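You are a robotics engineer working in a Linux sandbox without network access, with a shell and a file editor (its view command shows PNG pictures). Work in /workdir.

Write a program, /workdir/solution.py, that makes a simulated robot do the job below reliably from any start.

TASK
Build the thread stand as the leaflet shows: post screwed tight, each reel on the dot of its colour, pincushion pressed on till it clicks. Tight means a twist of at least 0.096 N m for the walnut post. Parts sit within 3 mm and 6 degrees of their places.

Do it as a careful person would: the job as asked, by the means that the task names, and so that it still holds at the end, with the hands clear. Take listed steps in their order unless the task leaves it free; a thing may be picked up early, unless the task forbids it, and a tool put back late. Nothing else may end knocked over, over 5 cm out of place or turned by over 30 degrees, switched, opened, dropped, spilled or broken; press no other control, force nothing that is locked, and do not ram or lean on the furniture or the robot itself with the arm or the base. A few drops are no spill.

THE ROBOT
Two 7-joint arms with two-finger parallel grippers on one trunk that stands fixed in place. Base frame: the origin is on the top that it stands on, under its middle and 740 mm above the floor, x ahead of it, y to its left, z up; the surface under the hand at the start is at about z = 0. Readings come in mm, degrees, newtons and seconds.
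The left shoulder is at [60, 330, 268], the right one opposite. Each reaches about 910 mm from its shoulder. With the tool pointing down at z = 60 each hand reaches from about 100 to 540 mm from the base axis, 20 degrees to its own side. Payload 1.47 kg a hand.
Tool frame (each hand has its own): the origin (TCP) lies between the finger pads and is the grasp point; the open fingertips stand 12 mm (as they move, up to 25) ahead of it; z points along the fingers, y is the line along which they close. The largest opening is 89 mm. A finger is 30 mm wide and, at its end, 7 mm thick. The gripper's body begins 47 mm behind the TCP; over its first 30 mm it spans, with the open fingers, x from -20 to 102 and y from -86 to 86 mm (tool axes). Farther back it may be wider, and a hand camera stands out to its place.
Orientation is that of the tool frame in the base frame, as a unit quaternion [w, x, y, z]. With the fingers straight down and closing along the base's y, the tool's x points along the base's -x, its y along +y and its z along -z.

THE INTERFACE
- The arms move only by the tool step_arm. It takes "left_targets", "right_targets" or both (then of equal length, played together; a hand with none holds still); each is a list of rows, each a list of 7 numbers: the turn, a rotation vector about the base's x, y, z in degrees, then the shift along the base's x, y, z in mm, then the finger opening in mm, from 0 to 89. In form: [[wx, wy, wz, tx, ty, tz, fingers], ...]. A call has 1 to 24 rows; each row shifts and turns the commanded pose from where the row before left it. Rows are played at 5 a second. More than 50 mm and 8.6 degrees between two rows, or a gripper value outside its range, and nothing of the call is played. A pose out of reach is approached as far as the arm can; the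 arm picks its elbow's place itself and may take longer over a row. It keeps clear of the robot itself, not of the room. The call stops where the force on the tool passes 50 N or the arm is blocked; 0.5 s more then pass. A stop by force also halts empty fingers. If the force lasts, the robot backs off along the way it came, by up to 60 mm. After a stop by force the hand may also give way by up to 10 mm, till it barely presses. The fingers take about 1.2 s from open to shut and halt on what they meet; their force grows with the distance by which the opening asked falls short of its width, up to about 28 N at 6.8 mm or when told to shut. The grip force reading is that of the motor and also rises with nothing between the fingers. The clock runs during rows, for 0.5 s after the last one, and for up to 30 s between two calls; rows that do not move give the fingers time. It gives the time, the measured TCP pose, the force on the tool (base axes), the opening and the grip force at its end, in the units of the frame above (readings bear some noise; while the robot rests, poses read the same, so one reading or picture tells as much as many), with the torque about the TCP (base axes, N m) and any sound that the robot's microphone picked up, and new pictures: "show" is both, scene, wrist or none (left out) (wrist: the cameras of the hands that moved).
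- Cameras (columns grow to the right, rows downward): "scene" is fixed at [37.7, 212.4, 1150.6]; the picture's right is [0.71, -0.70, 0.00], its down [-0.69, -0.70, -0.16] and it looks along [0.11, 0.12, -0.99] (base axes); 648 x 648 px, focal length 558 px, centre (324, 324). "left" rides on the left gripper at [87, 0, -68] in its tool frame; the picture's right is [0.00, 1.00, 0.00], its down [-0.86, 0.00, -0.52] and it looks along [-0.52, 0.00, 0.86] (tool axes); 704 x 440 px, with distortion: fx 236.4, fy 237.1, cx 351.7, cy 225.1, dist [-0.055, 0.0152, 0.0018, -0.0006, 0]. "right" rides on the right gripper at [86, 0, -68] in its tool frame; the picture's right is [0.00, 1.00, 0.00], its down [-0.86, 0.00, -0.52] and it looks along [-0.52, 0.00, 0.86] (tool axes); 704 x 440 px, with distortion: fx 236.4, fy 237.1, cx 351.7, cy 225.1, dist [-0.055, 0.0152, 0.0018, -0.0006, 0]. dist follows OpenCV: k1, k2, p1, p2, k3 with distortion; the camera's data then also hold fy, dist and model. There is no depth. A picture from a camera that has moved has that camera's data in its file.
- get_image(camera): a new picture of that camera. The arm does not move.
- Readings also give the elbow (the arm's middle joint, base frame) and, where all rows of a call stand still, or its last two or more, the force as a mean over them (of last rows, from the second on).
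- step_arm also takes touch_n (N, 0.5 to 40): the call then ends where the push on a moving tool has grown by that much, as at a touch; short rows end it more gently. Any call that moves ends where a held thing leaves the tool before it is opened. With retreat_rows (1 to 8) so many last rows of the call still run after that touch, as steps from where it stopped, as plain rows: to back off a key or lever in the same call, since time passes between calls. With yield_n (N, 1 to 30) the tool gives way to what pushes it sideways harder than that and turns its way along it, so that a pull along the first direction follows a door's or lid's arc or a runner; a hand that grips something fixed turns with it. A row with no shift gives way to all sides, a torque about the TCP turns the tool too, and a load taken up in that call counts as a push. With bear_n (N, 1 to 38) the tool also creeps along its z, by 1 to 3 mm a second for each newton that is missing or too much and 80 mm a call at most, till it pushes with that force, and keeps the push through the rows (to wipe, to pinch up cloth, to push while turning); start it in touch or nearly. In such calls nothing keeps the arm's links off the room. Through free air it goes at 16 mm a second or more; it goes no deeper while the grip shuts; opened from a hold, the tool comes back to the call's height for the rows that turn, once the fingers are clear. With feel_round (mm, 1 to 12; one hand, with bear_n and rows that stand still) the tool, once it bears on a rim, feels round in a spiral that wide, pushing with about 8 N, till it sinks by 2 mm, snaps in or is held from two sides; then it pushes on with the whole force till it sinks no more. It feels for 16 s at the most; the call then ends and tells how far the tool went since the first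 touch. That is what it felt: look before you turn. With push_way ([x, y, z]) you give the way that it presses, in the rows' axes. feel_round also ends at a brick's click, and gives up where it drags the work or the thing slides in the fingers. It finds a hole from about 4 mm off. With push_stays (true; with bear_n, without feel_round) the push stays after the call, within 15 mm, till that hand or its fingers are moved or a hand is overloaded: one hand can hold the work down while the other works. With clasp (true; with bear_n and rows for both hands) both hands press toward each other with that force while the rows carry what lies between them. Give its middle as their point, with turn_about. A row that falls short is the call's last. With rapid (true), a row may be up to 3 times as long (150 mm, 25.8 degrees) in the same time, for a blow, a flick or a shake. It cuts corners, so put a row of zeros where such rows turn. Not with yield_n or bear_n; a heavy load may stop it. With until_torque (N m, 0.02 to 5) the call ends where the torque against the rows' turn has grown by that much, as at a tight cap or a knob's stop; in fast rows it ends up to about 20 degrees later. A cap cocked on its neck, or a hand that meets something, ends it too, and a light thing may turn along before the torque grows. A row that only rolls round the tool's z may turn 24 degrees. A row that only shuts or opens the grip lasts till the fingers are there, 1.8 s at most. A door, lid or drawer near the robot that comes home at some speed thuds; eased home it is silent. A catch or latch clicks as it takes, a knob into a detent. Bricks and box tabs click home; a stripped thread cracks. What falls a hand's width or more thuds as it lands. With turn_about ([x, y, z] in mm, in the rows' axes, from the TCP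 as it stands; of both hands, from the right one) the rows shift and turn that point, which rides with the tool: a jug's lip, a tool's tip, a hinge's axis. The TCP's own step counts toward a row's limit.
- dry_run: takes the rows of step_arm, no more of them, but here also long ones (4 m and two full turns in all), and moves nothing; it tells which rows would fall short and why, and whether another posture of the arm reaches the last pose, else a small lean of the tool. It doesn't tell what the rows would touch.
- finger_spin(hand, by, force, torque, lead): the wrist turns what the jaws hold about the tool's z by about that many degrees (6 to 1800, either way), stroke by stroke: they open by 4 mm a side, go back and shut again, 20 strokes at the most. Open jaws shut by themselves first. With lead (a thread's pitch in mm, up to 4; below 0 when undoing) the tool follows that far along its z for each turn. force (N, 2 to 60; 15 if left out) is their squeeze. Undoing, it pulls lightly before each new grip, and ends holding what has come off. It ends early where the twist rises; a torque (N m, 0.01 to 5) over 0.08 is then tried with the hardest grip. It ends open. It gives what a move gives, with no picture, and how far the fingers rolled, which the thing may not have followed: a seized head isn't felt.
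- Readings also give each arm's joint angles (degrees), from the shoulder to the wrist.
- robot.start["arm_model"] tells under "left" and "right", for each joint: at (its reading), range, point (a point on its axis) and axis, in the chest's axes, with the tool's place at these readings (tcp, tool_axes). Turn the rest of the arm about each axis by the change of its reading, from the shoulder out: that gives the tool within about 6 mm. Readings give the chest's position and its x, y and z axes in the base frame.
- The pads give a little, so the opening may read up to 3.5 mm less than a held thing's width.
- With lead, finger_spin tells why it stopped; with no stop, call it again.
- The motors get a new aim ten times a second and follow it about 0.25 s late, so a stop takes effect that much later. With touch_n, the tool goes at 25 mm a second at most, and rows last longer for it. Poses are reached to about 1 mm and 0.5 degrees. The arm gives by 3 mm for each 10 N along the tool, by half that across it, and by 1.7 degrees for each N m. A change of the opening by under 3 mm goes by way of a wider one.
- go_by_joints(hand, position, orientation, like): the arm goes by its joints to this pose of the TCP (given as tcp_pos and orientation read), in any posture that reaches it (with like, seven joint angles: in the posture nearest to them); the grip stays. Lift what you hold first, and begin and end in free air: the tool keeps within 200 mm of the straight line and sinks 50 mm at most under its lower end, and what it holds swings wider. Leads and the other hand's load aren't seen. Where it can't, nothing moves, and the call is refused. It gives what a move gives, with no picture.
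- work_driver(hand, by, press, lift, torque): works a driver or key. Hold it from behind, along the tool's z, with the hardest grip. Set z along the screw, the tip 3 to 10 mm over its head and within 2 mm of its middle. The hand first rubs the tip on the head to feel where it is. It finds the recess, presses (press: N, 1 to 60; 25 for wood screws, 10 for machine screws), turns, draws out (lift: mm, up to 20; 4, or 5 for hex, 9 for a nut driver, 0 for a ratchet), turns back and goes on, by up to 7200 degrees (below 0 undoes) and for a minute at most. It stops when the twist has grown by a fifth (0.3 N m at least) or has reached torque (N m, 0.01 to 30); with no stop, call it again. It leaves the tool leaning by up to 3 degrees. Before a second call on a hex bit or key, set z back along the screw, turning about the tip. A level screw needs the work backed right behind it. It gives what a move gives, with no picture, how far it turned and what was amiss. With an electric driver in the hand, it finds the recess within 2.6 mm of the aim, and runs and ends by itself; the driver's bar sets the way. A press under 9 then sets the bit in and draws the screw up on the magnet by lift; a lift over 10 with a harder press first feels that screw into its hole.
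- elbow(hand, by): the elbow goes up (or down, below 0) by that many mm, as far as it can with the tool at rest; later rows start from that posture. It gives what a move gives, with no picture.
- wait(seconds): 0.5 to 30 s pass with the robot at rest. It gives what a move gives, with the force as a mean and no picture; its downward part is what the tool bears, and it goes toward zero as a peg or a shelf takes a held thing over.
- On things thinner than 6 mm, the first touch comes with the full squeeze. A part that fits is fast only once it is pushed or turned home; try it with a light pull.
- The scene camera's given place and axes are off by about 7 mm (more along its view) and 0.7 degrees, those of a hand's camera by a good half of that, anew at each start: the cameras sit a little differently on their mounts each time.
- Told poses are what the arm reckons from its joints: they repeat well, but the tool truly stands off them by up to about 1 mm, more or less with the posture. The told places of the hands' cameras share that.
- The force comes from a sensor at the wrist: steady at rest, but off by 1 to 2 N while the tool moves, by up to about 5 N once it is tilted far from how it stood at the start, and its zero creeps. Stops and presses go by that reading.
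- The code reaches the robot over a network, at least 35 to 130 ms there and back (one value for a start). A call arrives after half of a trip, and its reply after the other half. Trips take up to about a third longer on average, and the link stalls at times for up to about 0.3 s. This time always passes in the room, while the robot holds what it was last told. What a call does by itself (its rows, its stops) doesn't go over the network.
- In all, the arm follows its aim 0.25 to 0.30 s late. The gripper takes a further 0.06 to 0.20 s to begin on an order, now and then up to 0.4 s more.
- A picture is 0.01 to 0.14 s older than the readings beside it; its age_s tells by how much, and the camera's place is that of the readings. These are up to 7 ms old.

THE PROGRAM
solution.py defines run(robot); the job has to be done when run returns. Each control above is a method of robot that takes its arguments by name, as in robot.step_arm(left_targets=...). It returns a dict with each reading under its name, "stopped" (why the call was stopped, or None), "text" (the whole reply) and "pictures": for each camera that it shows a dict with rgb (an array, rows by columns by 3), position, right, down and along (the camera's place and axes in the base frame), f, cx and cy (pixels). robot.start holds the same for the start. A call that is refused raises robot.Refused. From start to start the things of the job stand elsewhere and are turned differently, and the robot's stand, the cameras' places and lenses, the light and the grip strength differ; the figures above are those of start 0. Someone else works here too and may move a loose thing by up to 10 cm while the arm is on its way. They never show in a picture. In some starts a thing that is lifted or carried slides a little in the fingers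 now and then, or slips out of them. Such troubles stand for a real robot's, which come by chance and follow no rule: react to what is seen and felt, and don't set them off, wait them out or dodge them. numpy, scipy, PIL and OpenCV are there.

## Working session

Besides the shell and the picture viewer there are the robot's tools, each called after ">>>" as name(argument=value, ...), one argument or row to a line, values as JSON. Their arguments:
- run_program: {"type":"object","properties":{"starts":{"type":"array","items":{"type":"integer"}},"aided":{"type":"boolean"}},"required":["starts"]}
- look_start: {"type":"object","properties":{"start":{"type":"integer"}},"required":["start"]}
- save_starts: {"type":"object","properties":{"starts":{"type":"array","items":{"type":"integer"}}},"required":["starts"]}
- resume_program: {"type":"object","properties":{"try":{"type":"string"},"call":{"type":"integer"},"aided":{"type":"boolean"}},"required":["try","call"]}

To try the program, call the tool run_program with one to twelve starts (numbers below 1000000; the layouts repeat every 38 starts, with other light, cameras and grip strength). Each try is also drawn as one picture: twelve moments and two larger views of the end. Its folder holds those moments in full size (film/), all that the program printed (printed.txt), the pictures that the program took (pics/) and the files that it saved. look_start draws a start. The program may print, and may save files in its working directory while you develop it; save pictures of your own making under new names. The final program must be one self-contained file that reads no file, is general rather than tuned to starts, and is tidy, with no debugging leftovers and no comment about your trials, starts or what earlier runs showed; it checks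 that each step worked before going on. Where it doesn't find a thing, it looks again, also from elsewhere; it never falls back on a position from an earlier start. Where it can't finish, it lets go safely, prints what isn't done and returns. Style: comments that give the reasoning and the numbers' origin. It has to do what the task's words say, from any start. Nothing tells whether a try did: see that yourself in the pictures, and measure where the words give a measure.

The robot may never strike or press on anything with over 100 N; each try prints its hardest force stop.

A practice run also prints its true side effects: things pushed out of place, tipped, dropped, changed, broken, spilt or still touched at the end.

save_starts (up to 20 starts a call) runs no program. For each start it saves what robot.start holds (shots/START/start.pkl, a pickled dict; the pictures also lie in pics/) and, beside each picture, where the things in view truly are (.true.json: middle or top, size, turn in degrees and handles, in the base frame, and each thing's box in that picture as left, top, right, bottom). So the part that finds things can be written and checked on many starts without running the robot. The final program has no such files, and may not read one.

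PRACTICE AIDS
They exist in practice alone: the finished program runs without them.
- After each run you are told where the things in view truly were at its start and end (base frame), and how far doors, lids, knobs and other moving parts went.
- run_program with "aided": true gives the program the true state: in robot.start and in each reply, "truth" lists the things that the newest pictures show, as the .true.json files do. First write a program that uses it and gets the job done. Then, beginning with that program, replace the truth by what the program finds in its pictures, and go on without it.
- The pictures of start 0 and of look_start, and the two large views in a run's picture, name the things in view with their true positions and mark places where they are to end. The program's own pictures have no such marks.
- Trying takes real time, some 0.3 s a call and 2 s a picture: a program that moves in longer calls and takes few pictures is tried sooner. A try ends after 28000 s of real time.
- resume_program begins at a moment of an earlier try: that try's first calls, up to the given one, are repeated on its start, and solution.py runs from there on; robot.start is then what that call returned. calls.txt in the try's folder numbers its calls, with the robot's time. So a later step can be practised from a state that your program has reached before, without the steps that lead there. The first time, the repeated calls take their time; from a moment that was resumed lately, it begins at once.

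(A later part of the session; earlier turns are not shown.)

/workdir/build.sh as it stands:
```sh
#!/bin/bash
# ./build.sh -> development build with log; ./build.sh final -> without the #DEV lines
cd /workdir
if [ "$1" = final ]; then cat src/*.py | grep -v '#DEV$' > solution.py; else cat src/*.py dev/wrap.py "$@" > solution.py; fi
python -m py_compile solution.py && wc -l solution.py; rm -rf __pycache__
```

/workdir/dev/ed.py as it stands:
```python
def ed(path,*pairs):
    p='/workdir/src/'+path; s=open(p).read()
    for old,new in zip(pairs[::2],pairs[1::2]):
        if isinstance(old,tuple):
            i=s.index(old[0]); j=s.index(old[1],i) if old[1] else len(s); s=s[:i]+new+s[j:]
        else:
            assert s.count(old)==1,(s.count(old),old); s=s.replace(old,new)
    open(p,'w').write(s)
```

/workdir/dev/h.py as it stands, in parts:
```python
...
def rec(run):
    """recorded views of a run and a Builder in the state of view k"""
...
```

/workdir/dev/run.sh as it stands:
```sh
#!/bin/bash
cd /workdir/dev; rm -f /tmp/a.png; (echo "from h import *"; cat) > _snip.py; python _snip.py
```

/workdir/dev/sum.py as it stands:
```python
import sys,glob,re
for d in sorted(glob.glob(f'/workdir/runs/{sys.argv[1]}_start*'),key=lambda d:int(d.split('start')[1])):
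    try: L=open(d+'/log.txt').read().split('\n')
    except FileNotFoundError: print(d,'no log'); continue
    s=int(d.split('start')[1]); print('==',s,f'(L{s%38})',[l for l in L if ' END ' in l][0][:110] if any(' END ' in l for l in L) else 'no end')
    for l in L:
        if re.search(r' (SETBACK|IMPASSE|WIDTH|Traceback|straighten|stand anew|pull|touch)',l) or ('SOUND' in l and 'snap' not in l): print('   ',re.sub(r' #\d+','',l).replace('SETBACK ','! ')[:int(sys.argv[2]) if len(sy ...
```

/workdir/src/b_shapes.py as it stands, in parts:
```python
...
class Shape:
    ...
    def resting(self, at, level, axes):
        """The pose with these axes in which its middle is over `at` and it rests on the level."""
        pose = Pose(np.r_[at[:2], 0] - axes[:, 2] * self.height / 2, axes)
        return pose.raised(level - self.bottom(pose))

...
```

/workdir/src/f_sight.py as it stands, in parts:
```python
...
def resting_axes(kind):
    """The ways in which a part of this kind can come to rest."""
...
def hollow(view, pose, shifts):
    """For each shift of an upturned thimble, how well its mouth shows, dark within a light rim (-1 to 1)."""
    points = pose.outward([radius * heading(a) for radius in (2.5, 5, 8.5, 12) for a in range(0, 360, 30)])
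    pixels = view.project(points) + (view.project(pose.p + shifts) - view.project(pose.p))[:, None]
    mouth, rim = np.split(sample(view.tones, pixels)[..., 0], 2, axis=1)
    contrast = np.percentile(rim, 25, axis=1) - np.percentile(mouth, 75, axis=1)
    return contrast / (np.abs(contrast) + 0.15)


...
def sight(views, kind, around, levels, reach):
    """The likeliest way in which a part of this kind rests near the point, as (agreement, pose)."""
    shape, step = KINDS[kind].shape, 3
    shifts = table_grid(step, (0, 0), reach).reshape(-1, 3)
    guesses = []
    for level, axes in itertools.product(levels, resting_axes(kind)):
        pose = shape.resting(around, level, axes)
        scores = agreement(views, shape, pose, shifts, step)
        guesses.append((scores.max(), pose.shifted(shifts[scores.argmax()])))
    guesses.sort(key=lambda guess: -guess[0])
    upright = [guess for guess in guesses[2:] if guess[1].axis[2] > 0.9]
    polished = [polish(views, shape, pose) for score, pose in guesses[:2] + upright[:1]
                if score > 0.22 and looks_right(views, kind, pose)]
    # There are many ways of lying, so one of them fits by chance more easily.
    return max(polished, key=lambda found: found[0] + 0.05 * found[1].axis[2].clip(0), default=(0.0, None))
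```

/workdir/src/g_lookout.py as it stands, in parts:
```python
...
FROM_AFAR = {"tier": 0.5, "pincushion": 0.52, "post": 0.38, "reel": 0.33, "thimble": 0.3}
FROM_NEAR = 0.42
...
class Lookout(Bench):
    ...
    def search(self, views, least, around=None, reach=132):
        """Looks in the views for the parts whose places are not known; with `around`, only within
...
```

View /tmp/a.png

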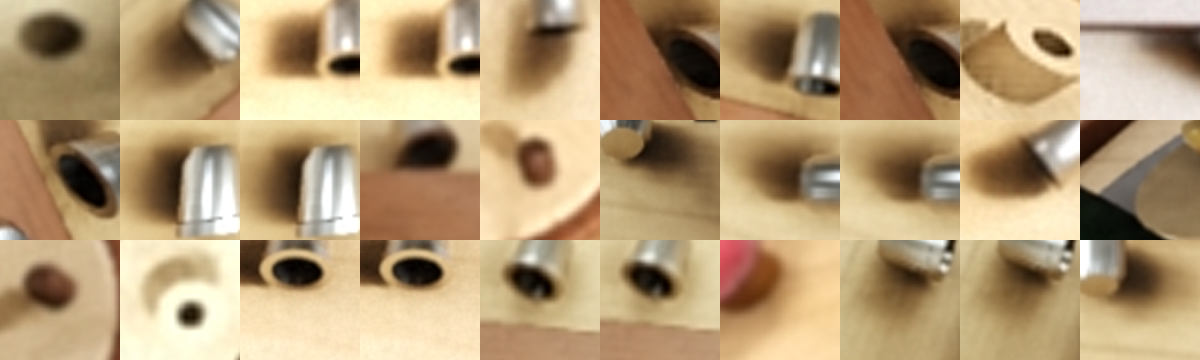

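```bash
cd /workdir/dev; cat > /tmp/e.py <<'EOF'
from ed import ed
ed('f_sight.py',
'''    contrast = np.percentile(rim, 25, axis=1) - np.percentile(mouth, 75, axis=1)
    return contrast / (np.abs(contrast) + 0.15)''',
'''    contrast = np.percentile(rim, 20, axis=1) - np.percentile(mouth, 80, axis=1)
    return contrast / (np.abs(contrast) + 0.25)''',
'''    for level, axes in itertools.product(levels, resting_axes(kind)):
        pose = shape.resting(around, level, axes)
''',
'''    # Seen from one side only, any shadow can pass for the mouth of an upturned thimble.
    ways = [axes for axes in resting_axes(kind) if axes[2, 2] > -0.8 or len(views) > 2]
    for level, axes in itertools.product(levels, ways):
        pose = shape.resting(around, level, axes)
''')
EOF
PYTHONPATH=. python /tmp/e.py; ./run.sh <<'EOF'
B,at,D=rec('014_start16')
for ks,around in ((range(77,82),np.array([232,755,0.])),(range(82,95),None),(range(100,113),None),(range(118,131),None)):
    V=[at(k) for k in ks]; at(77); B.search(V,FROM_AFAR if around is None else dict.fromkeys(FROM_AFAR,FROM_NEAR),around,220); print(B.dbg[:5])
EOF
(timeout 280 python fake.py 16 2>&1 | grep -A1 "False" > /tmp/f1.txt &); timeout 280 python fake.py 11 2>&1 | grep -A1 "False"; sleep 20; cat /tmp/f1.txt; cd ..; ./build.sh
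```

```text
found thimble ? 0.50 [170.6 807.8 10.7] 180.00 [0.0 0.0 0.0 0.0]
[(np.float64(0.5), array([171., 808.,  11.]), 180)]
found thimble ? 0.65 [168.4 809.6 10.8] 180.00 [0.0 0.0 0.0 0.0]
[(np.float64(0.65), array([168., 810.,  11.]), 180)]
found thimble ? 0.52 [170.8 809.0 10.8] 180.00 [0.0 0.0 0.0 0.0]
[(np.float64(0.52), array([171., 809.,  11.]), 180), (np.float64(0.37), array([ 573., -315.,    8.]), 98)]
found thimble ? 0.39 [169.2 809.0 10.8] 180.00 [0.0 0.0 0.0 0.0]
[(np.float64(0.39), array([169., 809.,  11.]), 180), (np.float64(0.37), array([ 573., -312.,    8.]), 98)]
plan red reel left False 16.00 1.33 r287 roll-30 t0
set down red reel r403 roll-96 t0 [350.0 50.0 44.6]
--
plan thimble left False 16.00 3.56 r307 roll142 t-18
set down thimble r337 roll49 t60 [273.5 590.1 27.0]
plan red reel left False 16.00 1.67 r407 roll31 t-28
set down red reel r387 roll-48 t60 [387.4 124.6 30.0]
--
plan thimble left False 16.00 3.70 r290 roll107 t50
set down thimble r402 roll-44 t-28 [348.4 610.0 31.3]
2076 solution.py
```

>>> run_program(
  starts=[54,49,5,33,36,1],
  aided=true,
)

```text
start 54: the program ran to its end; ended at 1006 s after 658 calls; force stops 0; side effects: none; picture: runs/015_start54/film.png
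truly, at the start (base frame, mm): iron stand foot middle [245.0, 200.0, 33.0], turned -90.0 degrees; cotton reel middle [401.0, 694.0, 21.0], turned 72.0 degrees; cotton reel middle [96.0, 222.0, 21.0], turned -164.0 degrees; cotton reel middle [242.0, 687.0, 16.0], turned 5.0 degrees; cotton reel middle [323.0, 542.0, 21.0], turned -71.0 degrees; round tier middle [231.0, 30.0, 21.0], turned -90.0 degrees; steel thimble middle [11.0, 700.0, 11.0], turned -14.0 degrees; steel thimble middle [145.0, 603.0, 9.0], turned 87.0 degrees; walnut post middle [201.0, -175.0, 64.0], turned -90.0 degrees; pincushion middle [276.0, -114.0, 30.0], turned -59.0 degrees; thread stand leaflet middle [619.0, 193.0, 133.0], turned -91.0 degrees; tier board middle [231.0, -55.0, 10.0], turned -90.0 degrees; gingham napkin middle [559.0, -197.0, 20.0], its own corners [[465.0, -145.0, 1.0], [502.0, -243.0, 1.0], [565.0, -322.0, 1.0], [677.0, -142.0, 2.0]], 23% lying open; spool board middle [205.0, 480.0, 4.0], turned -90.0 degrees
truly, at the end (base frame, mm): iron stand foot middle [245.0, 201.0, 33.0], turned -90.0 degrees; cotton reel middle [212.0, 235.0, 37.0], turned 127.0 degrees; cotton reel middle [212.0, 167.0, 37.0], turned 175.0 degrees; cotton reel middle [279.0, 167.0, 37.0], turned -27.0 degrees; cotton reel middle [279.0, 234.0, 37.0], turned -62.0 degrees; round tier middle [246.0, 200.0, 109.0], turned -89.0 degrees; steel thimble middle [246.0, 159.0, 114.0], turned 46.0 degrees; steel thimble middle [245.0, 241.0, 114.0], turned 95.0 degrees; pincushion middle [245.0, 201.0, 143.0], turned -59.0 degrees
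the green reel is not held so that it can be put on; trying again
the red reel is not where it was seen; trying again
the left arm stopped on its way: stopped in row 18 (left hand): the held thing left the tool; the commanded pose is now the measured one; trying again
the right arm stopped on its way: stopped in row 10 (right hand): the held thing left the tool; the commanded pose is now the measured one; trying again
The thread stand is built.

start 49: the program ran to its end; ended at 805 s after 515 calls; force stops 0; side effects: none; picture: runs/015_start49/film.png
truly, at the start (base frame, mm): iron stand foot middle [208.0, 158.0, 33.0], turned -89.0 degrees; cotton reel middle [388.0, 548.0, 21.0], turned 121.0 degrees; cotton reel middle [125.0, 709.0, 21.0], turned -7.0 degrees; cotton reel middle [308.0, 474.0, 21.0], turned -154.0 degrees; cotton reel middle [333.0, 391.0, 21.0], turned 167.0 degrees; round tier middle [181.0, -20.0, 21.0], turned -90.0 degrees; steel thimble middle [203.0, 610.0, 9.0], turned -64.0 degrees; steel thimble middle [2.0, 558.0, 11.0], turned -55.0 degrees; walnut post middle [151.0, -225.0, 64.0], turned -90.0 degrees; pincushion middle [261.0, -138.0, 22.0], turned -171.0 degrees; thread stand leaflet middle [564.0, 137.0, 133.0], turned -92.0 degrees; tier board middle [181.0, -105.0, 10.0], turned -90.0 degrees; gingham napkin middle [509.0, -247.0, 20.0], its own corners [[414.0, -195.0, 1.0], [452.0, -293.0, 1.0], [515.0, -372.0, 1.0], [627.0, -192.0, 2.0]], 23% lying open
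truly, at the end (base frame, mm): iron stand foot middle [204.0, 161.0, 33.0], turned -89.0 degrees; cotton reel middle [169.0, 195.0, 37.0], turned 1.0 degrees; cotton reel middle [171.0, 127.0, 37.0], turned -127.0 degrees; cotton reel middle [238.0, 128.0, 37.0], turned 125.0 degrees; cotton reel middle [237.0, 195.0, 37.0], turned 177.0 degrees; round tier middle [204.0, 161.0, 109.0], turned -89.0 degrees; steel thimble middle [204.0, 120.0, 114.0], turned -137.0 degrees; steel thimble middle [204.0, 201.0, 114.0], turned -171.0 degrees; walnut post middle [204.0, 161.0, 78.0], turned -112.0 degrees; pincushion middle [204.0, 161.0, 143.0], turned -171.0 degrees
The thread stand is built.

start 5: the program ran to its end; ended at 1287 s after 1047 calls; force stops 0; side effects: none; picture: runs/015_start5/film.png
truly, at the start (base frame, mm): iron stand foot middle [195.0, -250.0, 33.0], turned -90.0 degrees; cotton reel middle [240.0, -119.0, 21.0], turned 57.0 degrees; cotton reel middle [54.0, 106.0, 21.0], turned 163.0 degrees; cotton reel middle [156.0, 109.0, 29.0], turned -15.0 degrees; cotton reel middle [273.0, -48.0, 21.0], turned 99.0 degrees; round tier middle [181.0, -420.0, 21.0], turned -90.0 degrees; steel thimble middle [235.0, 27.0, 11.0], turned 133.0 degrees; steel thimble middle [291.0, -110.0, 11.0], turned -9.0 degrees; pincushion middle [64.0, -652.0, 22.0], turned -164.0 degrees; thread stand leaflet middle [557.0, -214.0, 133.0], turned -89.0 degrees; gingham napkin middle [509.0, -647.0, 20.0], its own corners [[414.0, -595.0, 1.0], [452.0, -693.0, 1.0], [515.0, -772.0, 1.0], [627.0, -592.0, 2.0]], 23% lying open; tier board middle [181.0, -505.0, 10.0], turned -90.0 degrees; spool board middle [155.0, 30.0, 4.0], turned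 -90.0 degrees; lunch napkin middle [800.0, 10.0, 12.0], its own corners [[724.0, 87.0, 11.0], [723.0, 80.0, 12.0], [729.0, 82.0, 13.0], [730.0, 83.0, 14.0]], 27% lying open; lunch napkin middle [800.0, -510.0, 12.0], its own corners [[724.0, -433.0, 11.0], [723.0, -440.0, 12.0], [729.0, -438.0, 13.0], [730.0, -437.0, 14.0]], 26% lying open
truly, at the end (base frame, mm): iron stand foot middle [235.0, -236.0, 33.0], turned -88.0 degrees; cotton reel middle [201.0, -203.0, 37.0], turned -145.0 degrees; cotton reel middle [203.0, -271.0, 37.0], turned -106.0 degrees; cotton reel middle [269.0, -269.0, 37.0], turned -25.0 degrees; cotton reel middle [268.0, -201.0, 37.0], turned 110.0 degrees; round tier middle [236.0, -236.0, 109.0], turned -88.0 degrees; steel thimble middle [234.0, -195.0, 114.0], turned 175.0 degrees; steel thimble middle [237.0, -277.0, 114.0], turned -49.0 degrees; walnut post middle [235.0, -236.0, 78.0], turned -83.0 degrees; pincushion middle [235.0, -236.0, 143.0], turned -164.0 degrees
the yellow reel is not held so that it can be put on; trying again
the yellow reel is not held so that it can be put on; trying again
the left arm stopped on its way: stopped in row 10 (left hand): the held thing left the tool; the commanded pose is now the measured one; trying again
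the thimble does not lie as it seemed; trying again
the thimble does not lie as it seemed; trying again
the thimble does not lie as it seemed; trying again
the thimble does not lie as it seemed; trying again
the thimble is not held so that it can be put on; trying again
The thread stand is built.

start 33: the program ran to its end; ended at 671 s after 411 calls; force stops 0; side effects: none; picture: runs/015_start33/film.png
truly, at the start (base frame, mm): iron stand foot middle [245.0, 200.0, 33.0], turned -90.0 degrees; cotton reel middle [321.0, 329.0, 21.0], turned -88.0 degrees; cotton reel middle [176.0, 628.0, 29.0], turned -156.0 degrees; cotton reel middle [302.0, 386.0, 21.0], turned 160.0 degrees; cotton reel middle [75.0, 186.0, 21.0], turned -35.0 degrees; round tier middle [231.0, 30.0, 21.0], turned -90.0 degrees; steel thimble middle [316.0, 495.0, 11.0], turned -160.0 degrees; walnut post middle [201.0, -175.0, 64.0], turned -90.0 degrees; pincushion middle [78.0, -213.0, 22.0], turned 32.0 degrees; thread stand leaflet middle [605.0, 220.0, 133.0], turned -93.0 degrees; spool board middle [205.0, 480.0, 4.0], turned -90.0 degrees; tier board middle [231.0, -55.0, 10.0], turned -90.0 degrees; gingham napkin middle [559.0, -197.0, 20.0], its own corners [[464.0, -145.0, 1.0], [502.0, -244.0, 1.0], [565.0, -322.0, 1.0], [677.0, -142.0, 2.0]], 23% lying open
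truly, at the end (base frame, mm): iron stand foot middle [245.0, 200.0, 33.0], turned -90.0 degrees; cotton reel middle [210.0, 235.0, 37.0], turned 40.0 degrees; cotton reel middle [211.0, 167.0, 37.0], turned 104.0 degrees; cotton reel middle [279.0, 166.0, 37.0], turned 22.0 degrees; cotton reel middle [278.0, 234.0, 37.0], turned 51.0 degrees; round tier middle [245.0, 200.0, 109.0], turned -91.0 degrees; steel thimble middle [244.0, 160.0, 114.0], turned -60.0 degrees; steel thimble middle [246.0, 242.0, 114.0], turned 129.0 degrees; walnut post middle [245.0, 200.0, 78.0], turned -34.0 degrees; pincushion middle [245.0, 200.0, 143.0], turned -28.0 degrees
The thread stand is built.

start 36: the program ran to its end; ended at 720 s after 423 calls; force stops 0; side effects: none; picture: runs/015_start36/film.png
truly, at the start (base frame, mm): iron stand foot middle [542.0, -72.0, 33.0], turned -1.0 degrees; cotton reel middle [303.0, -67.0, 21.0], turned -140.0 degrees; cotton reel middle [562.0, -258.0, 21.0], turned 16.0 degrees; cotton reel middle [149.0, -154.0, 29.0], turned -166.0 degrees; cotton reel middle [223.0, 48.0, 21.0], turned 165.0 degrees; round tier middle [720.0, -119.0, 21.0], turned 0.0 degrees; steel thimble middle [273.0, -334.0, 11.0], turned 173.0 degrees; steel thimble middle [176.0, -36.0, 11.0], turned -164.0 degrees; walnut post middle [925.0, -149.0, 64.0], turned 0.0 degrees; pincushion middle [887.0, -90.0, 30.0], turned -115.0 degrees; thread stand leaflet middle [550.0, 257.0, 133.0], turned -4.0 degrees; tier board middle [805.0, -119.0, 10.0], turned 0.0 degrees; spool board middle [270.0, -145.0, 4.0], turned 0.0 degrees
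truly, at the end (base frame, mm): iron stand foot middle [542.0, -72.0, 33.0], turned -1.0 degrees; cotton reel middle [508.0, -105.0, 37.0], turned 121.0 degrees; cotton reel middle [575.0, -107.0, 37.0], turned -65.0 degrees; cotton reel middle [576.0, -39.0, 37.0], turned 144.0 degrees; cotton reel middle [509.0, -38.0, 37.0], turned -95.0 degrees; round tier middle [542.0, -72.0, 109.0], turned -1.0 degrees; steel thimble middle [582.0, -73.0, 114.0], turned -168.0 degrees; steel thimble middle [500.0, -71.0, 114.0], turned -145.0 degrees; walnut post middle [542.0, -72.0, 78.0], turned -8.0 degrees; pincushion middle [542.0, -72.0, 143.0], turned -130.0 degrees
The thread stand is built.

start 1: the program ran to its end; ended at 726 s after 499 calls; force stops 0; side effects: none; picture: runs/015_start1/film.png
truly, at the start (base frame, mm): iron stand foot middle [245.0, 200.0, 33.0], turned -90.0 degrees; cotton reel middle [340.0, 643.0, 21.0], turned 146.0 degrees; cotton reel middle [316.0, 527.0, 21.0], turned 125.0 degrees; cotton reel middle [84.0, 670.0, 21.0], turned 148.0 degrees; cotton reel middle [286.0, 419.0, 21.0], turned -124.0 degrees; round tier middle [231.0, 30.0, 21.0], turned -90.0 degrees; steel thimble middle [207.0, 673.0, 11.0], turned 91.0 degrees; steel thimble middle [135.0, 614.0, 11.0], turned 43.0 degrees; walnut post middle [201.0, -175.0, 64.0], turned -90.0 degrees; pincushion middle [162.0, -286.0, 22.0], turned -144.0 degrees; thread stand leaflet middle [610.0, 244.0, 133.0], turned -90.0 degrees; tier board middle [231.0, -55.0, 10.0], turned -90.0 degrees; gingham napkin middle [559.0, -197.0, 20.0], its own corners [[464.0, -145.0, 1.0], [502.0, -244.0, 1.0], [565.0, -322.0, 1.0], [677.0, -142.0, 2.0]],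 23% lying open; spool board middle [205.0, 480.0, 4.0], turned -90.0 degrees
truly, at the end (base frame, mm): iron stand foot middle [245.0, 200.0, 33.0], turned -90.0 degrees; cotton reel middle [211.0, 233.0, 37.0], turned -89.0 degrees; cotton reel middle [211.0, 167.0, 37.0], turned 26.0 degrees; cotton reel middle [279.0, 233.0, 37.0], turned -112.0 degrees; round tier middle [245.0, 199.0, 109.0], turned -90.0 degrees; steel thimble middle [246.0, 241.0, 114.0], turned 70.0 degrees; steel thimble middle [245.0, 159.0, 114.0], turned -27.0 degrees; walnut post middle [245.0, 200.0, 78.0], turned -123.0 degrees; pincushion middle [245.0, 200.0, 143.0], turned -173.0 degrees
The thread stand is built.
```

```bash
cd /workdir; python dev/sum.py 015; echo; sed -n '/plan yellow/,$p' runs/015_start5/log.txt | grep -v " reach \| dry \|tint\|neighbour\| stand \| aim " | cut -c1-140 | head -120
```

```text
== 1 (L1) 726s #499 v72 END [] cpu 182.45
== 5 (L5) 1287s #1047 v104 END [] cpu 205.37
    611s v51 ! the yellow reel is not held so that it can be put on
    694s v55 ! the yellow reel is not held so that it can be put on
    906s v73 WIDTH thimble 18.40 0.00 [235.2 -196.0 189.5] stopped in row 10 (left hand): the held thing left the tool; the commanded 
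    906s v73 SOUND heard: thud
    906s v73 ! the left arm stopped on its way: stopped in row 10 (left hand): the held thing left the tool; the commanded pose is now
    1002s v84 ! the thimble does not lie as it seemed
    1033s v85 ! the thimble does not lie as it seemed
    1075s v86 ! the thimble does not lie as it seemed
    1089s v88 ! the thimble does not lie as it seemed
    1163s v93 ! the thimble is not held so that it can be put on
    1272s v103 feel [-0.5 -0.2 1.0] [-2.4 -0.8 3.8] right joints allow a turn about the tool's z of: [130.0, -270.0] | the right tool 
== 33 (L33) 671s #411 v74 END [] cpu 150.84
== 36 (L36) 720s #423 v78 END [] cpu 173.95
    707s v77 feel [-1.2 0.2 -0.4] [-2.9 -2.5 3.8] right joints allow a turn about the tool's z of: [140.0, -240.0] | the right tool we
== 49 (L11) 805s #515 v85 END [] cpu 175.75
    219s v26 feel [-4.6 3.9 -1.2] [-1.1 -0.8 6.1] left joints allow a turn about the tool's z of: [270.0, -190.0] | the left tool went
    591s v56 feel [-0.3 -0.1 0.2] [-1.2 0.4 5.0] left joints allow a turn about the tool's z of: [290.0, -180.0] | the left tool went 
    788s v84 feel [-1.7 0.2 0.4] [-2.5 0.1 4.0] left joints allow a turn about the tool's z of: [290.0, -190.0] | the left tool went s
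== 54 (L16) 1006s #658 v108 END [] cpu 217.26
    377s v37 ! the green reel is not held so that it can be put on
    494s v50 ! the red reel is not where it was seen
    515s v52 WIDTH red reel 30.80 0.00 [533.7 382.3 358.0] stopped in row 18 (left hand): the held thing left the tool; the commanded 
    515s v52 SOUND heard: thud
    515s v52 ! the left arm stopped on its way: stopped in row 18 (left hand): the held thing left the tool; the commanded pose is now
    608s v62 WIDTH red reel 32.00 0.00 [285.3 200.5 213.1] stopped in row 10 (right hand): the held thing left the tool; the commanded
    608s v62 ! the right arm stopped on its way: stopped in row 10 (right hand): the held thing left the tool; the commanded pose is n
    989s v107 feel [-0.2 0.3 1.0] [-1.0 1.3 3.8] left joints allow a turn about the tool's z of: [280.0, -140.0] | the left tool went 

500s #293 v46 plan yellow reel left True 16.00 2.16 None
525s #306 v46 plan yellow reel right False 16.00 0.82 r437 th91 roll-31 t0
528s #309 v47 examine yellow reel 0.74 0.67 [53.6 106.0 21.0] 0.00
530s #311 v48 examine yellow reel 0.71 0.63 [53.7 106.6 22.8] 0.00
533s #313 v48 grip yellow reel 31.30 [-0.2 0.2 0.0]
535s #316 v48 set down yellow reel r496 th62 roll-62 t0 [289.8 110.0 44.7]
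538s #319 v49 grasp yellow reel 0.64 0.64 31.30 [-0.5 0.2 -0.0] [-0.0 -0.0 0.0]
542s #321 v49 set [-0.6 0.5 1.8] [-0.4 0.0 0.3] stopped in row 10 (right hand): the force on the tool change
572s #413 v49 plan yellow reel left True 16.00 1.27 None
600s #426 v49 plan yellow reel right True 16.00 4.38 r496 th63 roll-63 t10
604s #429 v50 examine yellow reel 0.72 0.65 [289.6 109.8 20.9] 0.00
606s #431 v51 examine yellow reel 0.69 0.59 [289.7 109.8 21.2] 0.00
609s #433 v51 grip yellow reel 30.90 [-0.4 0.2 -0.1]
611s #435 v51 SETBACK the yellow reel is not held so that it can be put on
615s #438 v51 set down yellow reel r496 th63 roll-63 t10 [288.7 110.0 49.0]
616s #441 v52 grasp yellow reel 0.56 0.56 30.90 [-0.1 0.0 0.5] [0.0 0.0 0.0]
620s #443 v52 set [0.3 -0.1 0.6] [-0.2 0.5 0.1] stopped in row 10 (right hand): the force on the tool change
650s #534 v52 plan yellow reel left True 16.00 1.27 None
678s #548 v52 plan yellow reel right True 16.00 4.38 r496 th63 roll-63 t10
682s #551 v53 examine yellow reel 0.72 0.65 [290.0 110.4 20.7] 0.00
684s #553 v54 examine yellow reel 0.68 0.57 [290.1 110.3 21.3] 0.00
687s #555 v54 grip yellow reel 30.90 [-0.6 0.2 0.0]
689s #558 v54 mount yellow reel r156 th22 roll-142 t10
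694s #561 v55 grasp yellow reel 0.69 0.69 30.90 [0.6 -0.1 0.6] [0.0 0.0 0.0]
694s #561 v55 SETBACK the yellow reel is not held so that it can be put on
696s #564 v55 set down yellow reel r461 th51 roll-31 t10 [348.6 29.4 47.6]
701s #567 v56 grasp yellow reel 0.34 0.50 30.90 [-0.1 0.2 3.9] [0.3 3.9 -2.5]
705s #569 v56 set [0.0 -0.2 2.6] [-0.6 0.2 0.4] stopped in row 9 (right hand): the force on the tool changed
732s #662 v56 plan yellow reel left True 16.00 1.23 None
762s #675 v56 plan yellow reel right True 16.00 4.44 r457 th52 roll-52 t40
765s #678 v57 examine yellow reel 0.96 0.89 [347.3 29.3 21.5] 0.00
767s #680 v58 examine yellow reel 0.93 0.82 [347.2 29.2 22.0] 0.00
770s #682 v58 grip yellow reel 32.00 [-0.7 0.4 0.1]
772s #685 v58 mount yellow reel r156 th20 roll100 t40
778s #688 v59 grasp yellow reel 0.27 0.68 30.90 [2.9 1.1 1.2] [-0.0 1.1 0.2]
784s #691 v60 grasp yellow reel 0.77 0.87 30.90 [-1.4 -0.2 1.3] [-0.0 3.3 0.4]
787s #694 v60 slide yellow reel [-0.0 -0.7 52.1] [-0.6 0.5 0.4] 30.90 stopped in row 3 (right hand): the force
793s #696 v60 slide yellow reel [-0.6 0.6 2.6] [-1.0 1.1 1.3] 30.90 stopped in row 4 (right hand): the force
797s #699 v61 sits yellow reel 0.82 [0.5 -0.2 0.5] [0.0 0.0 0.0]
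810s #709 v61 plan tier right True 16.00 1.54 r157 th-36 roll6 t-18
812s #712 v62 examine tier 0.89 0.82 [181.8 -419.8 20.6] 0.00
814s #714 v63 examine tier 0.89 0.82 [181.9 -419.9 21.3] 0.00
818s #716 v63 grip tier 24.10 [-0.6 0.5 -0.1]
820s #719 v63 mount tier r204 th27 roll-55 t-18
823s #722 v64 grasp tier 0.71 0.71 24.10 [-0.1 -0.3 -0.1] [-0.0 0.0 -0.2]
826s #725 v65 grasp tier 0.70 0.70 24.10 [0.2 0.1 -0.0] [-0.0 -0.0 0.0]
833s #728 v65 slide tier [0.1 0.1 0.4] [-1.2 0.1 0.2] 24.10 stopped in row 23 (right hand): the forc
836s #731 v66 sits tier 0.69 [0.3 0.2 -0.1] [0.0 0.0 0.6]
858s #764 v66 plan thimble left True 16.00 0.87 r494 th-62 roll2 t10
862s #767 v67 examine thimble 0.75 0.68 [292.7 -111.1 9.6] 0.00
864s #769 v68 examine thimble 0.73 0.66 [292.3 -110.9 10.8] 0.00
867s #771 v68 grip thimble 18.40 [-0.1 -0.5 0.2]
870s #774 v68 mount thimble r630 th-74 roll-26 t10
873s #777 v69 grasp thimble 0.74 0.74 18.40 [0.8 -0.7 0.5] [-0.0 -0.0 -0.0]
875s #780 v70 grasp thimble 0.74 0.74 18.40 [-0.7 -0.5 0.3] [-0.0 0.0 -0.0]
880s #783 v70 slide thimble [-0.3 -0.8 -0.7] [-0.3 -0.2 2.2] 18.40 
883s #786 v71 sits thimble 0.60 [-0.7 0.0 -0.0] [0.0 0.0 0.0]
891s #793 v71 plan thimble left True 16.00 0.87 r353 th-60 roll60 t-0
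895s #796 v72 examine thimble 0.71 0.64 [238.1 26.1 12.4] 0.00
897s #798 v73 examine thimble 0.73 0.67 [237.2 26.1 11.6] 0.00
900s #800 v73 grip thimble 18.40 [-0.2 -0.4 0.2]
903s #803 v73 mount thimble r554 th-72 roll12 t0
906s #805 v73 WIDTH thimble 18.40 0.00 [235.2 -196.0 189.5] stopped in row 10 (left hand): the held thing left the tool; the commanded pose 
906s #805 v73 SOUND heard: thud
906s #805 v73 SETBACK the left arm stopped on its way: stopped in row 10 (left hand): the held thing left the tool; the commanded pose is no
943s #833 v78 on pin thimble 0.07 [-0.2 -2.9 -3.5]
943s #833 v78 found thimble ? 0.61 [313.5 -169.7 8.4] 98.00 [0.0 0.0 0.0 0.0]
978s #853 v83 on pin thimble 0.10 [-0.0 -2.5 -1.6]
978s #853 v83 found thimble  0.59 [312.5 -169.7 8.4] 98.00 [0.0 0.0 0.0 0.0]
978s #855 v83 plan thimble right False 16.00 22.94 r305 th30 roll116 t40
996s #857 v83 wary 3
1002s #859 v84 examine thimble 0.69 0.62 [312.5 -169.7 8.4] 98.00
1002s #859 v84 SETBACK the thimble does not lie as it seemed
1029s #873 v84 plan thimble left False 9 4.68 r543 th-64 roll19 t60
1033s #876 v85 examine thimble 0.70 0.63 [314.9 -172.9 8.4] 98.00
1033s #876 v85 SETBACK the thimble does not lie as it seemed
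1064s #890 v85 plan thimble right False 16.00 21.98 r305 th30 roll120 t40
1069s #892 v85 wary 3
1075s #894 v86 examine thimble 0.71 0.64 [312.5 -168.9 8.4] 98.00
1075s #894 v86 SETBACK the thimble does not lie as it seemed
1077s #897 v86 plan thimble right False 16.00 22.09 r304 th30 roll112 t50
1077s #898 v86 wary 1
1081s #900 v86 wary 4
1087s #902 v87 examine thimble 0.70 0.63 [312.5 -168.9 8.4] 98.00
1089s #904 v88 examine thimble 0.67 0.58 [312.5 -169.7 8.4] 98.00
1089s #904 v88 SETBACK the thimble does not lie as it seemed
1092s #907 v88 plan thimble right False 16.00 22.94 r305 th30 roll116 t40
1092s #908 v88 wary 2
1097s #910 v88 wary 3
1102s #912 v89 examine thimble 0.70 0.63 [312.5 -168.9 8.4] 98.00
1104s #914 v90 examine thimble 0.68 0.66 [314.1 -169.7 8.4] 98.00
1108s #916 v90 grip thimble 18.40 [-0.6 0.5 -0.2]
1110s #921 v90 set down thimble r266 th-13 roll73 t60 [319.8 -387.7 28.9]
1110s #922 v90 wary 2
1116s #924 v90 wary 1
1121s #927 v91 grasp thimble 0.46 0.85 18.40 [0.8 0.1 2.2] [0.0 1.7 -0.0]
1125s #929 v91 set [0.5 -0.9 -0.3] [-0.5 0.1 0.2] stopped in row 11 (right hand): the force on the tool change
1150s #944 v91 plan thimble left True 16.00 4.35 r743 th-68 roll128 t-18
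1155s #948 v92 examine thimble 0.68 0.61 [332.4 -366.0 11.6] 76.62
1157s #950 v93 examine thimble 0.68 0.68 [331.8 -367.4 8.4] 98.00
1160s #952 v93 grip thimble 18.00 [-0.0 -0.0 -0.2]
1163s #954 v93 SETBACK the thimble is not held so that it can be put on
1167s #959 v93 set down thimble r596 th-58 roll-2 t60 [380.2 -173.0 27.1]
1179s #971 v94 grasp thimble 0.48 0.73 18.00 [0.2 -0.0 4.0] [0.1 10.0 -0.9]
1183s #973 v94 set [0.6 -0.6 0.5] [-0.1 0.0 0.6] stopped in row 11 (left hand): the force on the tool changed
1210s #988 v94 plan thimble right True 16.00 2.16 r357 th23 roll127 t-10
1216s #991 v95 examine thimble 0.75 0.75 [388.3 -184.8 10.9] 0.00
1217s #993 v96 examine thimble 0.83 0.78 [387.6 -184.7 11.8] 0.00
1221s #995 v96 grip thimble 18.00 [-0.7 -0.0 0.1]
1223s #998 v96 mount thimble r223 th38 roll32 t-10
1227s #1001 v97 grasp thimble 0.83 0.83 18.00 [-0.8 0.5 -0.4] [-0.0 -0.0 0.0]
1230s #1004 v98 grasp thimble 0.86 0.86 18.00 [0.4 0.1 0.3] [-0.0 -0.0 -0.0]
1234s #1007 v98 slide thimble [0.4 0.8 0.4] [-0.5 0.4 0.8] 18.00 stopped in row 11 (right hand): the forc
1238s #1010 v99 sits thimble 0.65 [0.1 0.7 -0.1] [-0.0 0.0 -0.0]
1246s #1017 v99 plan pincushion right True 16.00 0.29 r322 th-89 roll89 t0
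1250s #1020 v100 examine pincushion 0.92 0.85 [65.2 -652.1 21.1] 0.00
1252s #1022 v101 examine pincushion 0.90 0.82 [65.7 -652.2 23.1] 0.00
1256s #1024 v101 grip pincushion 44.90 [-0.6 0.3 0.3]
1259s #1027 v101 mount pincushion r200 th28 roll-28 t-0
1263s #1030 v102 grasp pincushion 0.84 0.84 44.90 [0.6 -0.1 -0.0] [-0.0 0.0 0.0]
```

```bash
cd /workdir; sed -n '/plan post/,/plan green/p' runs/015_start49/log.txt | grep -v " reach \| dry \|tint\|neighbour" | cut -c1-330; echo; grep -B4 -A1 "591s.*feel" runs/015_start49/log.txt | cut -c1-300;  echo; grep -h "slide post" runs/01[345]*/log.txt | cut -c1-100; echo; sed -n '/plan green/,/plan blue/p' runs/015_start54/log.txt | grep -v " reach \| dry \|tint\|neighbour\| stand" | cut -c1-130
```

```text
182s #142 v22 plan post left True 16.00 0.73 r563 th-80 roll110 t-10
188s #145 v23 examine post 0.73 0.66 [149.3 -226.5 62.5] 0.00
190s #147 v24 examine post 0.73 0.66 [148.8 -226.6 62.1] 0.00
195s #149 v24 grip post 22.70 [-0.4 -0.1 0.1]
197s #152 v24 mount post r228 th-49 roll49 t-10
201s #155 v25 grasp post 0.71 0.71 22.70 [-0.5 1.1 1.1] [-0.2 0.0 -0.2]
201s #155 v25 stand foot 0.76 [-0.3 -0.3 0.1] [-0.1 0.1 0.0]
205s #158 v26 grasp post 0.69 0.69 22.70 [0.2 -0.1 0.2] [-0.1 0.0 -0.0]
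205s #158 v26 stand foot 0.79 [0.2 0.0 0.5] [-0.0 -0.1 0.0]
207s #160 v26 aim [-0.1 0.6 9.0] [0.2 0.2 -0.2]
209s #161 v26 slide post [-0.4 -0.5 6.0] [-0.8 0.0 -0.6] 22.70 stopped in row 4 (left hand): the force 
210s #162 v26 slide post [0.8 -0.1 6.1] [-0.5 -0.2 -0.9] 22.70 stopped in row 4 (left hand): the force 
219s #163 v26 feel [-4.6 3.9 -1.2] [-1.1 -0.8 6.1] left joints allow a turn about the tool's z of: [270.0, -190.0] | the left tool went since the first touch: [-4.6, 3.5, -0.5] | stopped in row 3 (left hand): it sank and bears again, or is held from two sides; the commanded pose is now the measured one
220s #164 v26 slide post [0.0 -0.1 -1.2] [-0.7 -0.1 0.4] 22.30 stopped in row 2 (left hand): the force 
223s #167 v27 stand foot 0.78 [-3.5 3.7 0.3] [-0.0 0.0 0.2]
223s #167 v27 sits post 0.54 [-0.8 -0.1 -0.5] [0.0 -0.0 -0.0]
226s #171 v28 stand foot 0.83 [0.4 -0.3 0.2] [-0.2 0.0 -0.0]
226s #171 v28 sits post 0.61 [-0.3 0.4 -0.3] [0.0 0.0 0.0]
282s #174 v28 spin [0.3 1.6 -1.4] fingers rolled: 900.0 | strokes: 6
327s #175 v28 spin [0.5 1.0 -3.3] fingers rolled: 525.0 | strokes: 5 | stopped: the twist at the wrist rose to the torque asked for
330s #178 v29 stand foot 0.83 [-0.5 -0.2 -0.4] [-0.0 -0.2 -0.0]
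330s #178 v29 sits post 0.64 [-0.2 0.2 0.4] [-0.0 0.0 0.0]
343s #186 v29 plan green reel left True 16.00 0.59 r288 th30 roll-30 t-10

578s #353 v56 stand foot 0.78 [-0.5 0.0 -0.7] [0.1 0.3 0.1]
580s #355 v56 aim [-0.2 -0.0 40.4] [0.1 -0.0 0.2]
582s #356 v56 slide tier [-0.1 -0.4 37.2] [-0.3 -0.1 -0.5] 24.10 stopped in row 5 (left hand): the force 
583s #357 v56 slide tier [0.2 -0.0 36.8] [-1.2 -0.5 -0.8] 24.10 stopped in row 3 (left hand): the force 
591s #358 v56 feel [-0.3 -0.1 0.2] [-1.2 0.4 5.0] left joints allow a turn about the tool's z of: [290.0, -180.0] | the left tool went since the first touch: [-0.6, 0.0, -0.6] | stopped in row 3 (left hand): it sank and bears again, or is held from two sides; the commanded pose is now the measured o
592s #359 v56 slide tier [0.0 -0.1 0.2] [-0.6 -0.4 0.4] 24.10 stopped in row 3 (left hand): the force 

209s #132 v26 slide post [-0.2 0.1 -0.5] [-0.6 -0.8 0.0] 22.80 stopped in row 8 (right hand): the fo
215s #145 v26 slide post [0.0 -0.2 0.1] [0.0 0.4 -0.2] 22.70 stopped in row 8 (left hand): the force
216s #146 v26 slide post [-0.3 0.2 -1.1] [0.0 0.0 0.5] 22.80 stopped in row 8 (left hand): the force
197s #136 v26 slide post [0.8 -0.2 0.0] [-0.1 -0.4 -0.4] 22.80 stopped in row 7 (right hand): the fo
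202s #137 v26 slide post [-0.0 -0.3 5.4] [-0.2 0.4 -1.7] 22.80 stopped in row 5 (right hand): the fo
204s #138 v26 slide post [-0.1 -0.2 -0.5] [-0.4 -0.2 -0.7] 22.80 stopped in row 6 (right hand): the 
223s #163 v26 slide post [-0.4 0.1 -0.3] [-0.3 0.0 0.6] 22.80 stopped in row 7 (left hand): the forc
216s #145 v26 slide post [-0.1 0.2 0.1] [-0.4 0.7 -0.3] 22.40 stopped in row 7 (left hand): the forc
214s #143 v26 slide post [1.2 -0.2 6.6] [-0.2 0.0 -0.1] 22.70 stopped in row 4 (left hand): the forc
215s #144 v26 slide post [0.2 0.3 -0.2] [-0.1 0.2 -0.2] 22.70 stopped in row 6 (left hand): the forc
214s #144 v26 slide post [-0.4 0.3 -0.7] [-0.3 -0.3 0.1] 22.80 stopped in row 8 (left hand): the for
243s #167 v28 slide post [-0.3 0.4 -0.3] [0.1 -0.7 0.4] 22.90 stopped in row 8 (right hand): the for
216s #161 v26 slide post [0.5 -0.7 7.0] [0.0 0.3 -0.5] 22.80 stopped in row 5 (left hand): the force
218s #162 v26 slide post [-0.0 0.1 0.2] [-0.4 0.5 0.6] 22.80 stopped in row 7 (left hand): the force
212s #144 v26 slide post [-0.4 0.1 -0.3] [-0.8 -0.4 -0.2] 22.80 stopped in row 8 (left hand): the fo
207s #145 v26 slide post [-0.5 0.0 -0.8] [-0.5 -0.4 0.4] 22.70 stopped in row 7 (left hand): the for
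269s #171 v32 slide post [0.7 0.5 6.0] [0.0 -0.8 -0.2] 22.80 stopped in row 5 (right hand): the forc
271s #172 v32 slide post [-0.3 -0.1 -0.4] [0.1 -1.1 0.1] 22.80 stopped in row 6 (right hand): the fo
209s #161 v26 slide post [-0.4 -0.5 6.0] [-0.8 0.0 -0.6] 22.70 stopped in row 4 (left hand): the for
210s #162 v26 slide post [0.8 -0.1 6.1] [-0.5 -0.2 -0.9] 22.70 stopped in row 4 (left hand): the for
220s #164 v26 slide post [0.0 -0.1 -1.2] [-0.7 -0.1 0.4] 22.30 stopped in row 2 (left hand): the for
234s #174 v28 slide post [0.1 -0.2 0.0] [-0.5 -0.1 0.4] 22.80 stopped in row 7 (right hand): the for
215s #144 v26 slide post [-0.2 0.4 -0.2] [-0.7 0.0 0.4] 22.90 stopped in row 8 (left hand): the forc

355s #181 v34 plan green reel left True 16.00 0.92 r389 th62 roll33 t60
363s #184 v35 examine green reel 0.70 0.63 [242.6 689.2 16.6] 90.11
365s #186 v36 examine green reel 0.70 0.64 [242.6 688.9 17.7] 89.86
368s #188 v36 grip green reel 32.00 [-0.6 0.2 0.3]
371s #191 v36 mount green reel r285 th-37 roll-13 t-30
377s #194 v37 grasp green reel 0.34 0.55 32.00 [4.0 -0.7 0.9] [0.0 5.7 -2.2]
377s #194 v37 SETBACK the green reel is not held so that it can be put on
380s #199 v37 set down green reel r388 th-40 roll-100 t-28 [357.6 80.5 38.3]
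384s #202 v38 grasp green reel 0.62 0.62 32.00 [1.3 0.5 0.1] [0.0 0.0 0.0]
388s #204 v38 set [0.6 -0.1 -2.2] [-0.5 -0.2 0.3] stopped in row 12 (left hand): the force on the tool changed
406s #213 v38 plan green reel left True 16.00 0.59 r393 th-37 roll82 t-10
410s #216 v39 examine green reel 0.87 0.80 [368.0 90.2 20.8] 0.00
412s #218 v40 examine green reel 0.82 0.72 [368.6 90.4 22.0] 0.00
416s #220 v40 grip green reel 31.70 [-0.3 -0.3 -0.3]
418s #223 v40 mount green reel r275 th-37 roll-43 t-10
423s #226 v41 grasp green reel 0.46 0.69 31.70 [3.4 -1.2 0.1] [0.0 -0.1 0.1]
428s #229 v42 grasp green reel 0.75 0.75 31.70 [-0.0 0.0 -0.2] [0.1 0.0 0.0]
430s #231 v42 aim [0.2 0.3 51.7] [-0.4 -0.3 0.3]
437s #233 v42 slide green reel [-0.2 -0.6 1.1] [-0.6 -0.4 0.4] 31.70 stopped in row 4 (left hand): the force 
440s #236 v43 sits green reel 0.82 [-0.5 -0.6 1.2] [-0.0 0.0 0.0]
449s #242 v43 plan blue reel left True 16.00 0.59 r341 th39 roll-39 t-10
```

```bash
cd /workdir; sed -n '/plan red/,/plan yellow/p' runs/015_start54/log.txt | grep -v " reach \| dry \|tint\|neighbour\| stand" | cut -c1-130; echo; grep -h "slide pincushion" runs/01[45]*/log.txt | cut -c1-100; grep -h " press " runs/01[45]*/log.txt | cut -c1-70
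```

```text
489s #272 v48 plan red reel left False 16.00 1.66 r500 th47 roll-47 t0
493s #275 v49 examine red reel 0.82 0.75 [401.5 694.8 20.7] 0.00
494s #277 v50 examine red reel 0.45 0.01 [401.4 694.9 20.4] 0.00
494s #277 v50 found red reel  1.02 [408.2 756.5 20.6] 0.00 [-58.3 -12.2 58.3 12.2]
494s #277 v50 SETBACK the red reel is not where it was seen
497s #280 v50 plan red reel left False 16.00 1.81 r551 th51 roll-51 t-0
503s #283 v51 examine red reel 0.84 0.77 [408.1 756.4 20.9] 0.00
504s #285 v52 examine red reel 0.76 0.68 [408.2 755.6 21.0] 0.00
508s #287 v52 grip red reel 30.80 [-0.6 -0.0 -0.5]
511s #290 v52 set down red reel r414 th-32 roll-108 t-0 [410.5 110.4 44.5]
515s #292 v52 WIDTH red reel 30.80 0.00 [533.7 382.3 358.0] stopped in row 18 (left hand): the held thing left the tool; the comma
515s #292 v52 SOUND heard: thud
515s #292 v52 SETBACK the left arm stopped on its way: stopped in row 18 (left hand): the held thing left the tool; the commanded 
531s #309 v57 found red reel  0.95 [536.5 511.7 18.9] 0.00 [-53.7 -11.6 53.7 11.6]
543s #316 v57 plan red reel left False 16.00 1.39 r510 th21 roll69 t0
547s #319 v58 examine red reel 0.85 0.78 [535.3 510.9 21.7] 0.00
548s #321 v59 examine red reel 0.80 0.71 [534.8 511.3 22.9] 0.00
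553s #323 v59 grip red reel 32.00 [-0.9 0.1 0.1]
555s #326 v59 set down red reel r414 th-32 roll-28 t-0 [410.1 109.8 45.3]
562s #330 v60 grasp red reel 0.68 0.68 31.10 [2.6 -1.4 -0.7] [0.0 -0.0 2.4]
566s #332 v60 set [0.7 0.0 1.5] [-0.8 0.4 0.0] stopped in row 10 (left hand): the force on the tool changed
593s #349 v60 plan red reel right True 16.00 0.87 r565 th52 roll83 t0
597s #352 v61 examine red reel 0.85 0.78 [408.2 112.5 20.7] 0.00
599s #354 v62 examine red reel 0.83 0.75 [408.4 112.7 21.5] 0.00
602s #356 v62 grip red reel 32.00 [-0.4 -0.8 0.9]
605s #361 v62 mount red reel r586 th75 roll25 t-0
608s #363 v62 WIDTH red reel 32.00 0.00 [285.3 200.5 213.1] stopped in row 10 (right hand): the held thing left the tool; the comm
608s #363 v62 SETBACK the right arm stopped on its way: stopped in row 10 (right hand): the held thing left the tool; the commande
648s #391 v67 on pin red reel 0.14 [-16.3 -14.2 13.5]
648s #391 v67 found red reel  1.00 [451.5 161.2 20.4] 0.00 [-43.4 -5.1 43.4 5.1]
680s #403 v67 plan red reel right False 16.00 0.79 r627 th52 roll113 t-10
685s #406 v68 examine red reel 0.86 0.79 [449.6 161.2 19.5] 0.00
687s #408 v69 examine red reel 0.85 0.76 [448.4 161.3 21.4] 0.00
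691s #410 v69 grip red reel 31.70 [-0.4 -0.4 1.3]
693s #413 v69 set down red reel r563 th52 roll68 t-10 [409.1 111.5 43.9]
696s #416 v70 grasp red reel 0.64 0.64 31.70 [-0.7 0.5 0.2] [0.0 -0.0 0.3]
700s #418 v70 set [-0.0 0.2 0.8] [-0.1 0.0 1.4] stopped in row 10 (right hand): the force on the tool change
712s #427 v70 plan red reel right True 16.00 1.37 r563 th52 roll83 t0
716s #430 v71 examine red reel 0.85 0.78 [410.2 109.7 21.0] 0.00
718s #432 v72 examine red reel 0.84 0.76 [410.0 110.1 21.8] 0.00
722s #434 v72 grip red reel 31.70 [-0.1 -0.5 1.0]
724s #437 v72 mount red reel r586 th75 roll-75 t0
729s #440 v73 grasp red reel 0.67 0.67 31.70 [1.2 -1.3 -0.7] [-0.0 0.0 0.1]
734s #443 v74 grasp red reel 0.72 0.72 31.70 [-0.1 0.7 0.1] [-0.0 0.0 -0.0]
736s #445 v74 aim [-0.1 0.7 51.0] [-0.2 0.3 -0.1]
743s #447 v74 slide red reel [0.1 0.3 0.1] [-0.1 -0.5 1.5] 31.70 stopped in row 5 (right hand): the force
746s #450 v75 sits red reel 0.74 [0.6 -0.1 0.2] [-0.0 0.0 -0.0]
755s #457 v75 plan yellow reel right True 16.00 1.63 r551 th86 roll-146 t-18

964s #604 v103 slide pincushion [0.3 -0.4 12.5] [-0.2 0.2 0.5] 45.20 stopped in row 5 (left hand): t
965s #605 v103 slide pincushion [-0.7 0.3 11.3] [-0.8 0.3 -0.4] 45.20 stopped in row 4 (left hand): 
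970s #607 v103 slide pincushion [0.1 0.0 -0.1] [-0.4 -0.6 0.1] 45.20 stopped in row 3 (left hand): t
825s #557 v90 slide pincushion [0.6 -0.3 13.3] [-0.1 0.4 -0.2] 45.20 stopped in row 4 (left hand): t
827s #558 v90 slide pincushion [-0.5 0.9 1.0] [1.5 -0.2 -3.2] 45.20 stopped in row 10 (left hand): t
786s #481 v83 slide pincushion [0.2 0.2 11.3] [-0.9 -0.4 0.2] 44.80 stopped in row 5 (left hand): th
787s #482 v83 slide pincushion [-0.1 0.5 11.2] [-0.7 0.1 0.2] 44.80 stopped in row 3 (left hand): th
791s #484 v83 slide pincushion [0.0 -0.1 -0.2] [-0.2 0.1 0.2] 44.80 stopped in row 3 (left hand): th
1077s #797 v109 slide pincushion [0.1 0.0 12.5] [-0.8 0.2 -0.7] 44.70 stopped in row 5 (right hand):
1078s #798 v109 slide pincushion [0.0 0.3 12.1] [-0.7 0.0 0.2] 44.70 stopped in row 4 (right hand): 
1082s #800 v109 slide pincushion [0.0 0.1 0.1] [0.0 0.3 0.9] 44.70 stopped in row 3 (right hand): th
737s #468 v77 slide pincushion [0.3 -0.4 12.4] [0.0 0.5 1.2] 45.30 stopped in row 5 (left hand): the
738s #469 v77 slide pincushion [-0.2 0.5 12.4] [-0.2 0.9 1.4] 45.30 stopped in row 3 (left hand): th
744s #471 v77 slide pincushion [0.1 -0.2 -1.1] [-0.7 3.7 1.7] 45.30 stopped in row 3 (left hand): th
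711s #490 v71 slide pincushion [-0.2 0.3 0.4] [0.1 -0.2 -2.1] 45.60 stopped in row 10 (right hand): 
654s #403 v73 slide pincushion [0.9 -0.2 1.3] [5.8 -1.7 -3.3] 45.10 stopped in row 10 (left hand): t
703s #413 v77 slide pincushion [0.6 -0.1 11.9] [-0.9 -1.2 1.3] 45.60 stopped in row 5 (right hand): 
705s #414 v77 slide pincushion [-0.9 0.2 10.6] [-1.0 -1.4 1.0] 45.60 stopped in row 5 (right hand): 
709s #416 v77 slide pincushion [0.0 0.0 -0.4] [-0.9 -1.1 1.3] 45.60 stopped in row 3 (right hand): t
783s #504 v84 slide pincushion [-0.2 -0.8 12.9] [-0.4 -0.4 0.5] 45.40 stopped in row 5 (left hand): 
785s #505 v84 slide pincushion [-0.4 0.2 12.1] [-0.7 -0.8 0.7] 45.40 stopped in row 4 (left hand): t
789s #507 v84 slide pincushion [0.0 0.0 0.4] [-0.2 -0.7 0.7] 45.40 stopped in row 3 (left hand): the
1269s #1036 v103 slide pincushion [-0.0 -0.3 12.2] [-1.6 0.0 0.0] 44.90 stopped in row 5 (right hand
1270s #1037 v103 slide pincushion [-0.1 -0.2 11.8] [-1.5 0.3 -0.8] 44.90 stopped in row 4 (right han
1274s #1039 v103 slide pincushion [0.1 0.0 1.0] [-0.9 0.2 0.4] 44.90 stopped in row 3 (right hand): 
985s #646 v107 slide pincushion [-0.3 0.3 11.7] [-0.2 0.3 -1.1] 45.50 stopped in row 5 (left hand): 
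986s #647 v107 slide pincushion [1.0 -0.1 13.1] [-0.7 0.4 0.5] 45.50 stopped in row 4 (left hand): t
990s #649 v107 slide pincushion [0.1 0.0 1.0] [0.0 0.0 0.5] 45.50 stopped in row 4 (left hand): the 
968s #606 v103 feel [-1.5 -0.2 -0.1] [-1.1 0.2 3.9] left joints allow 
```

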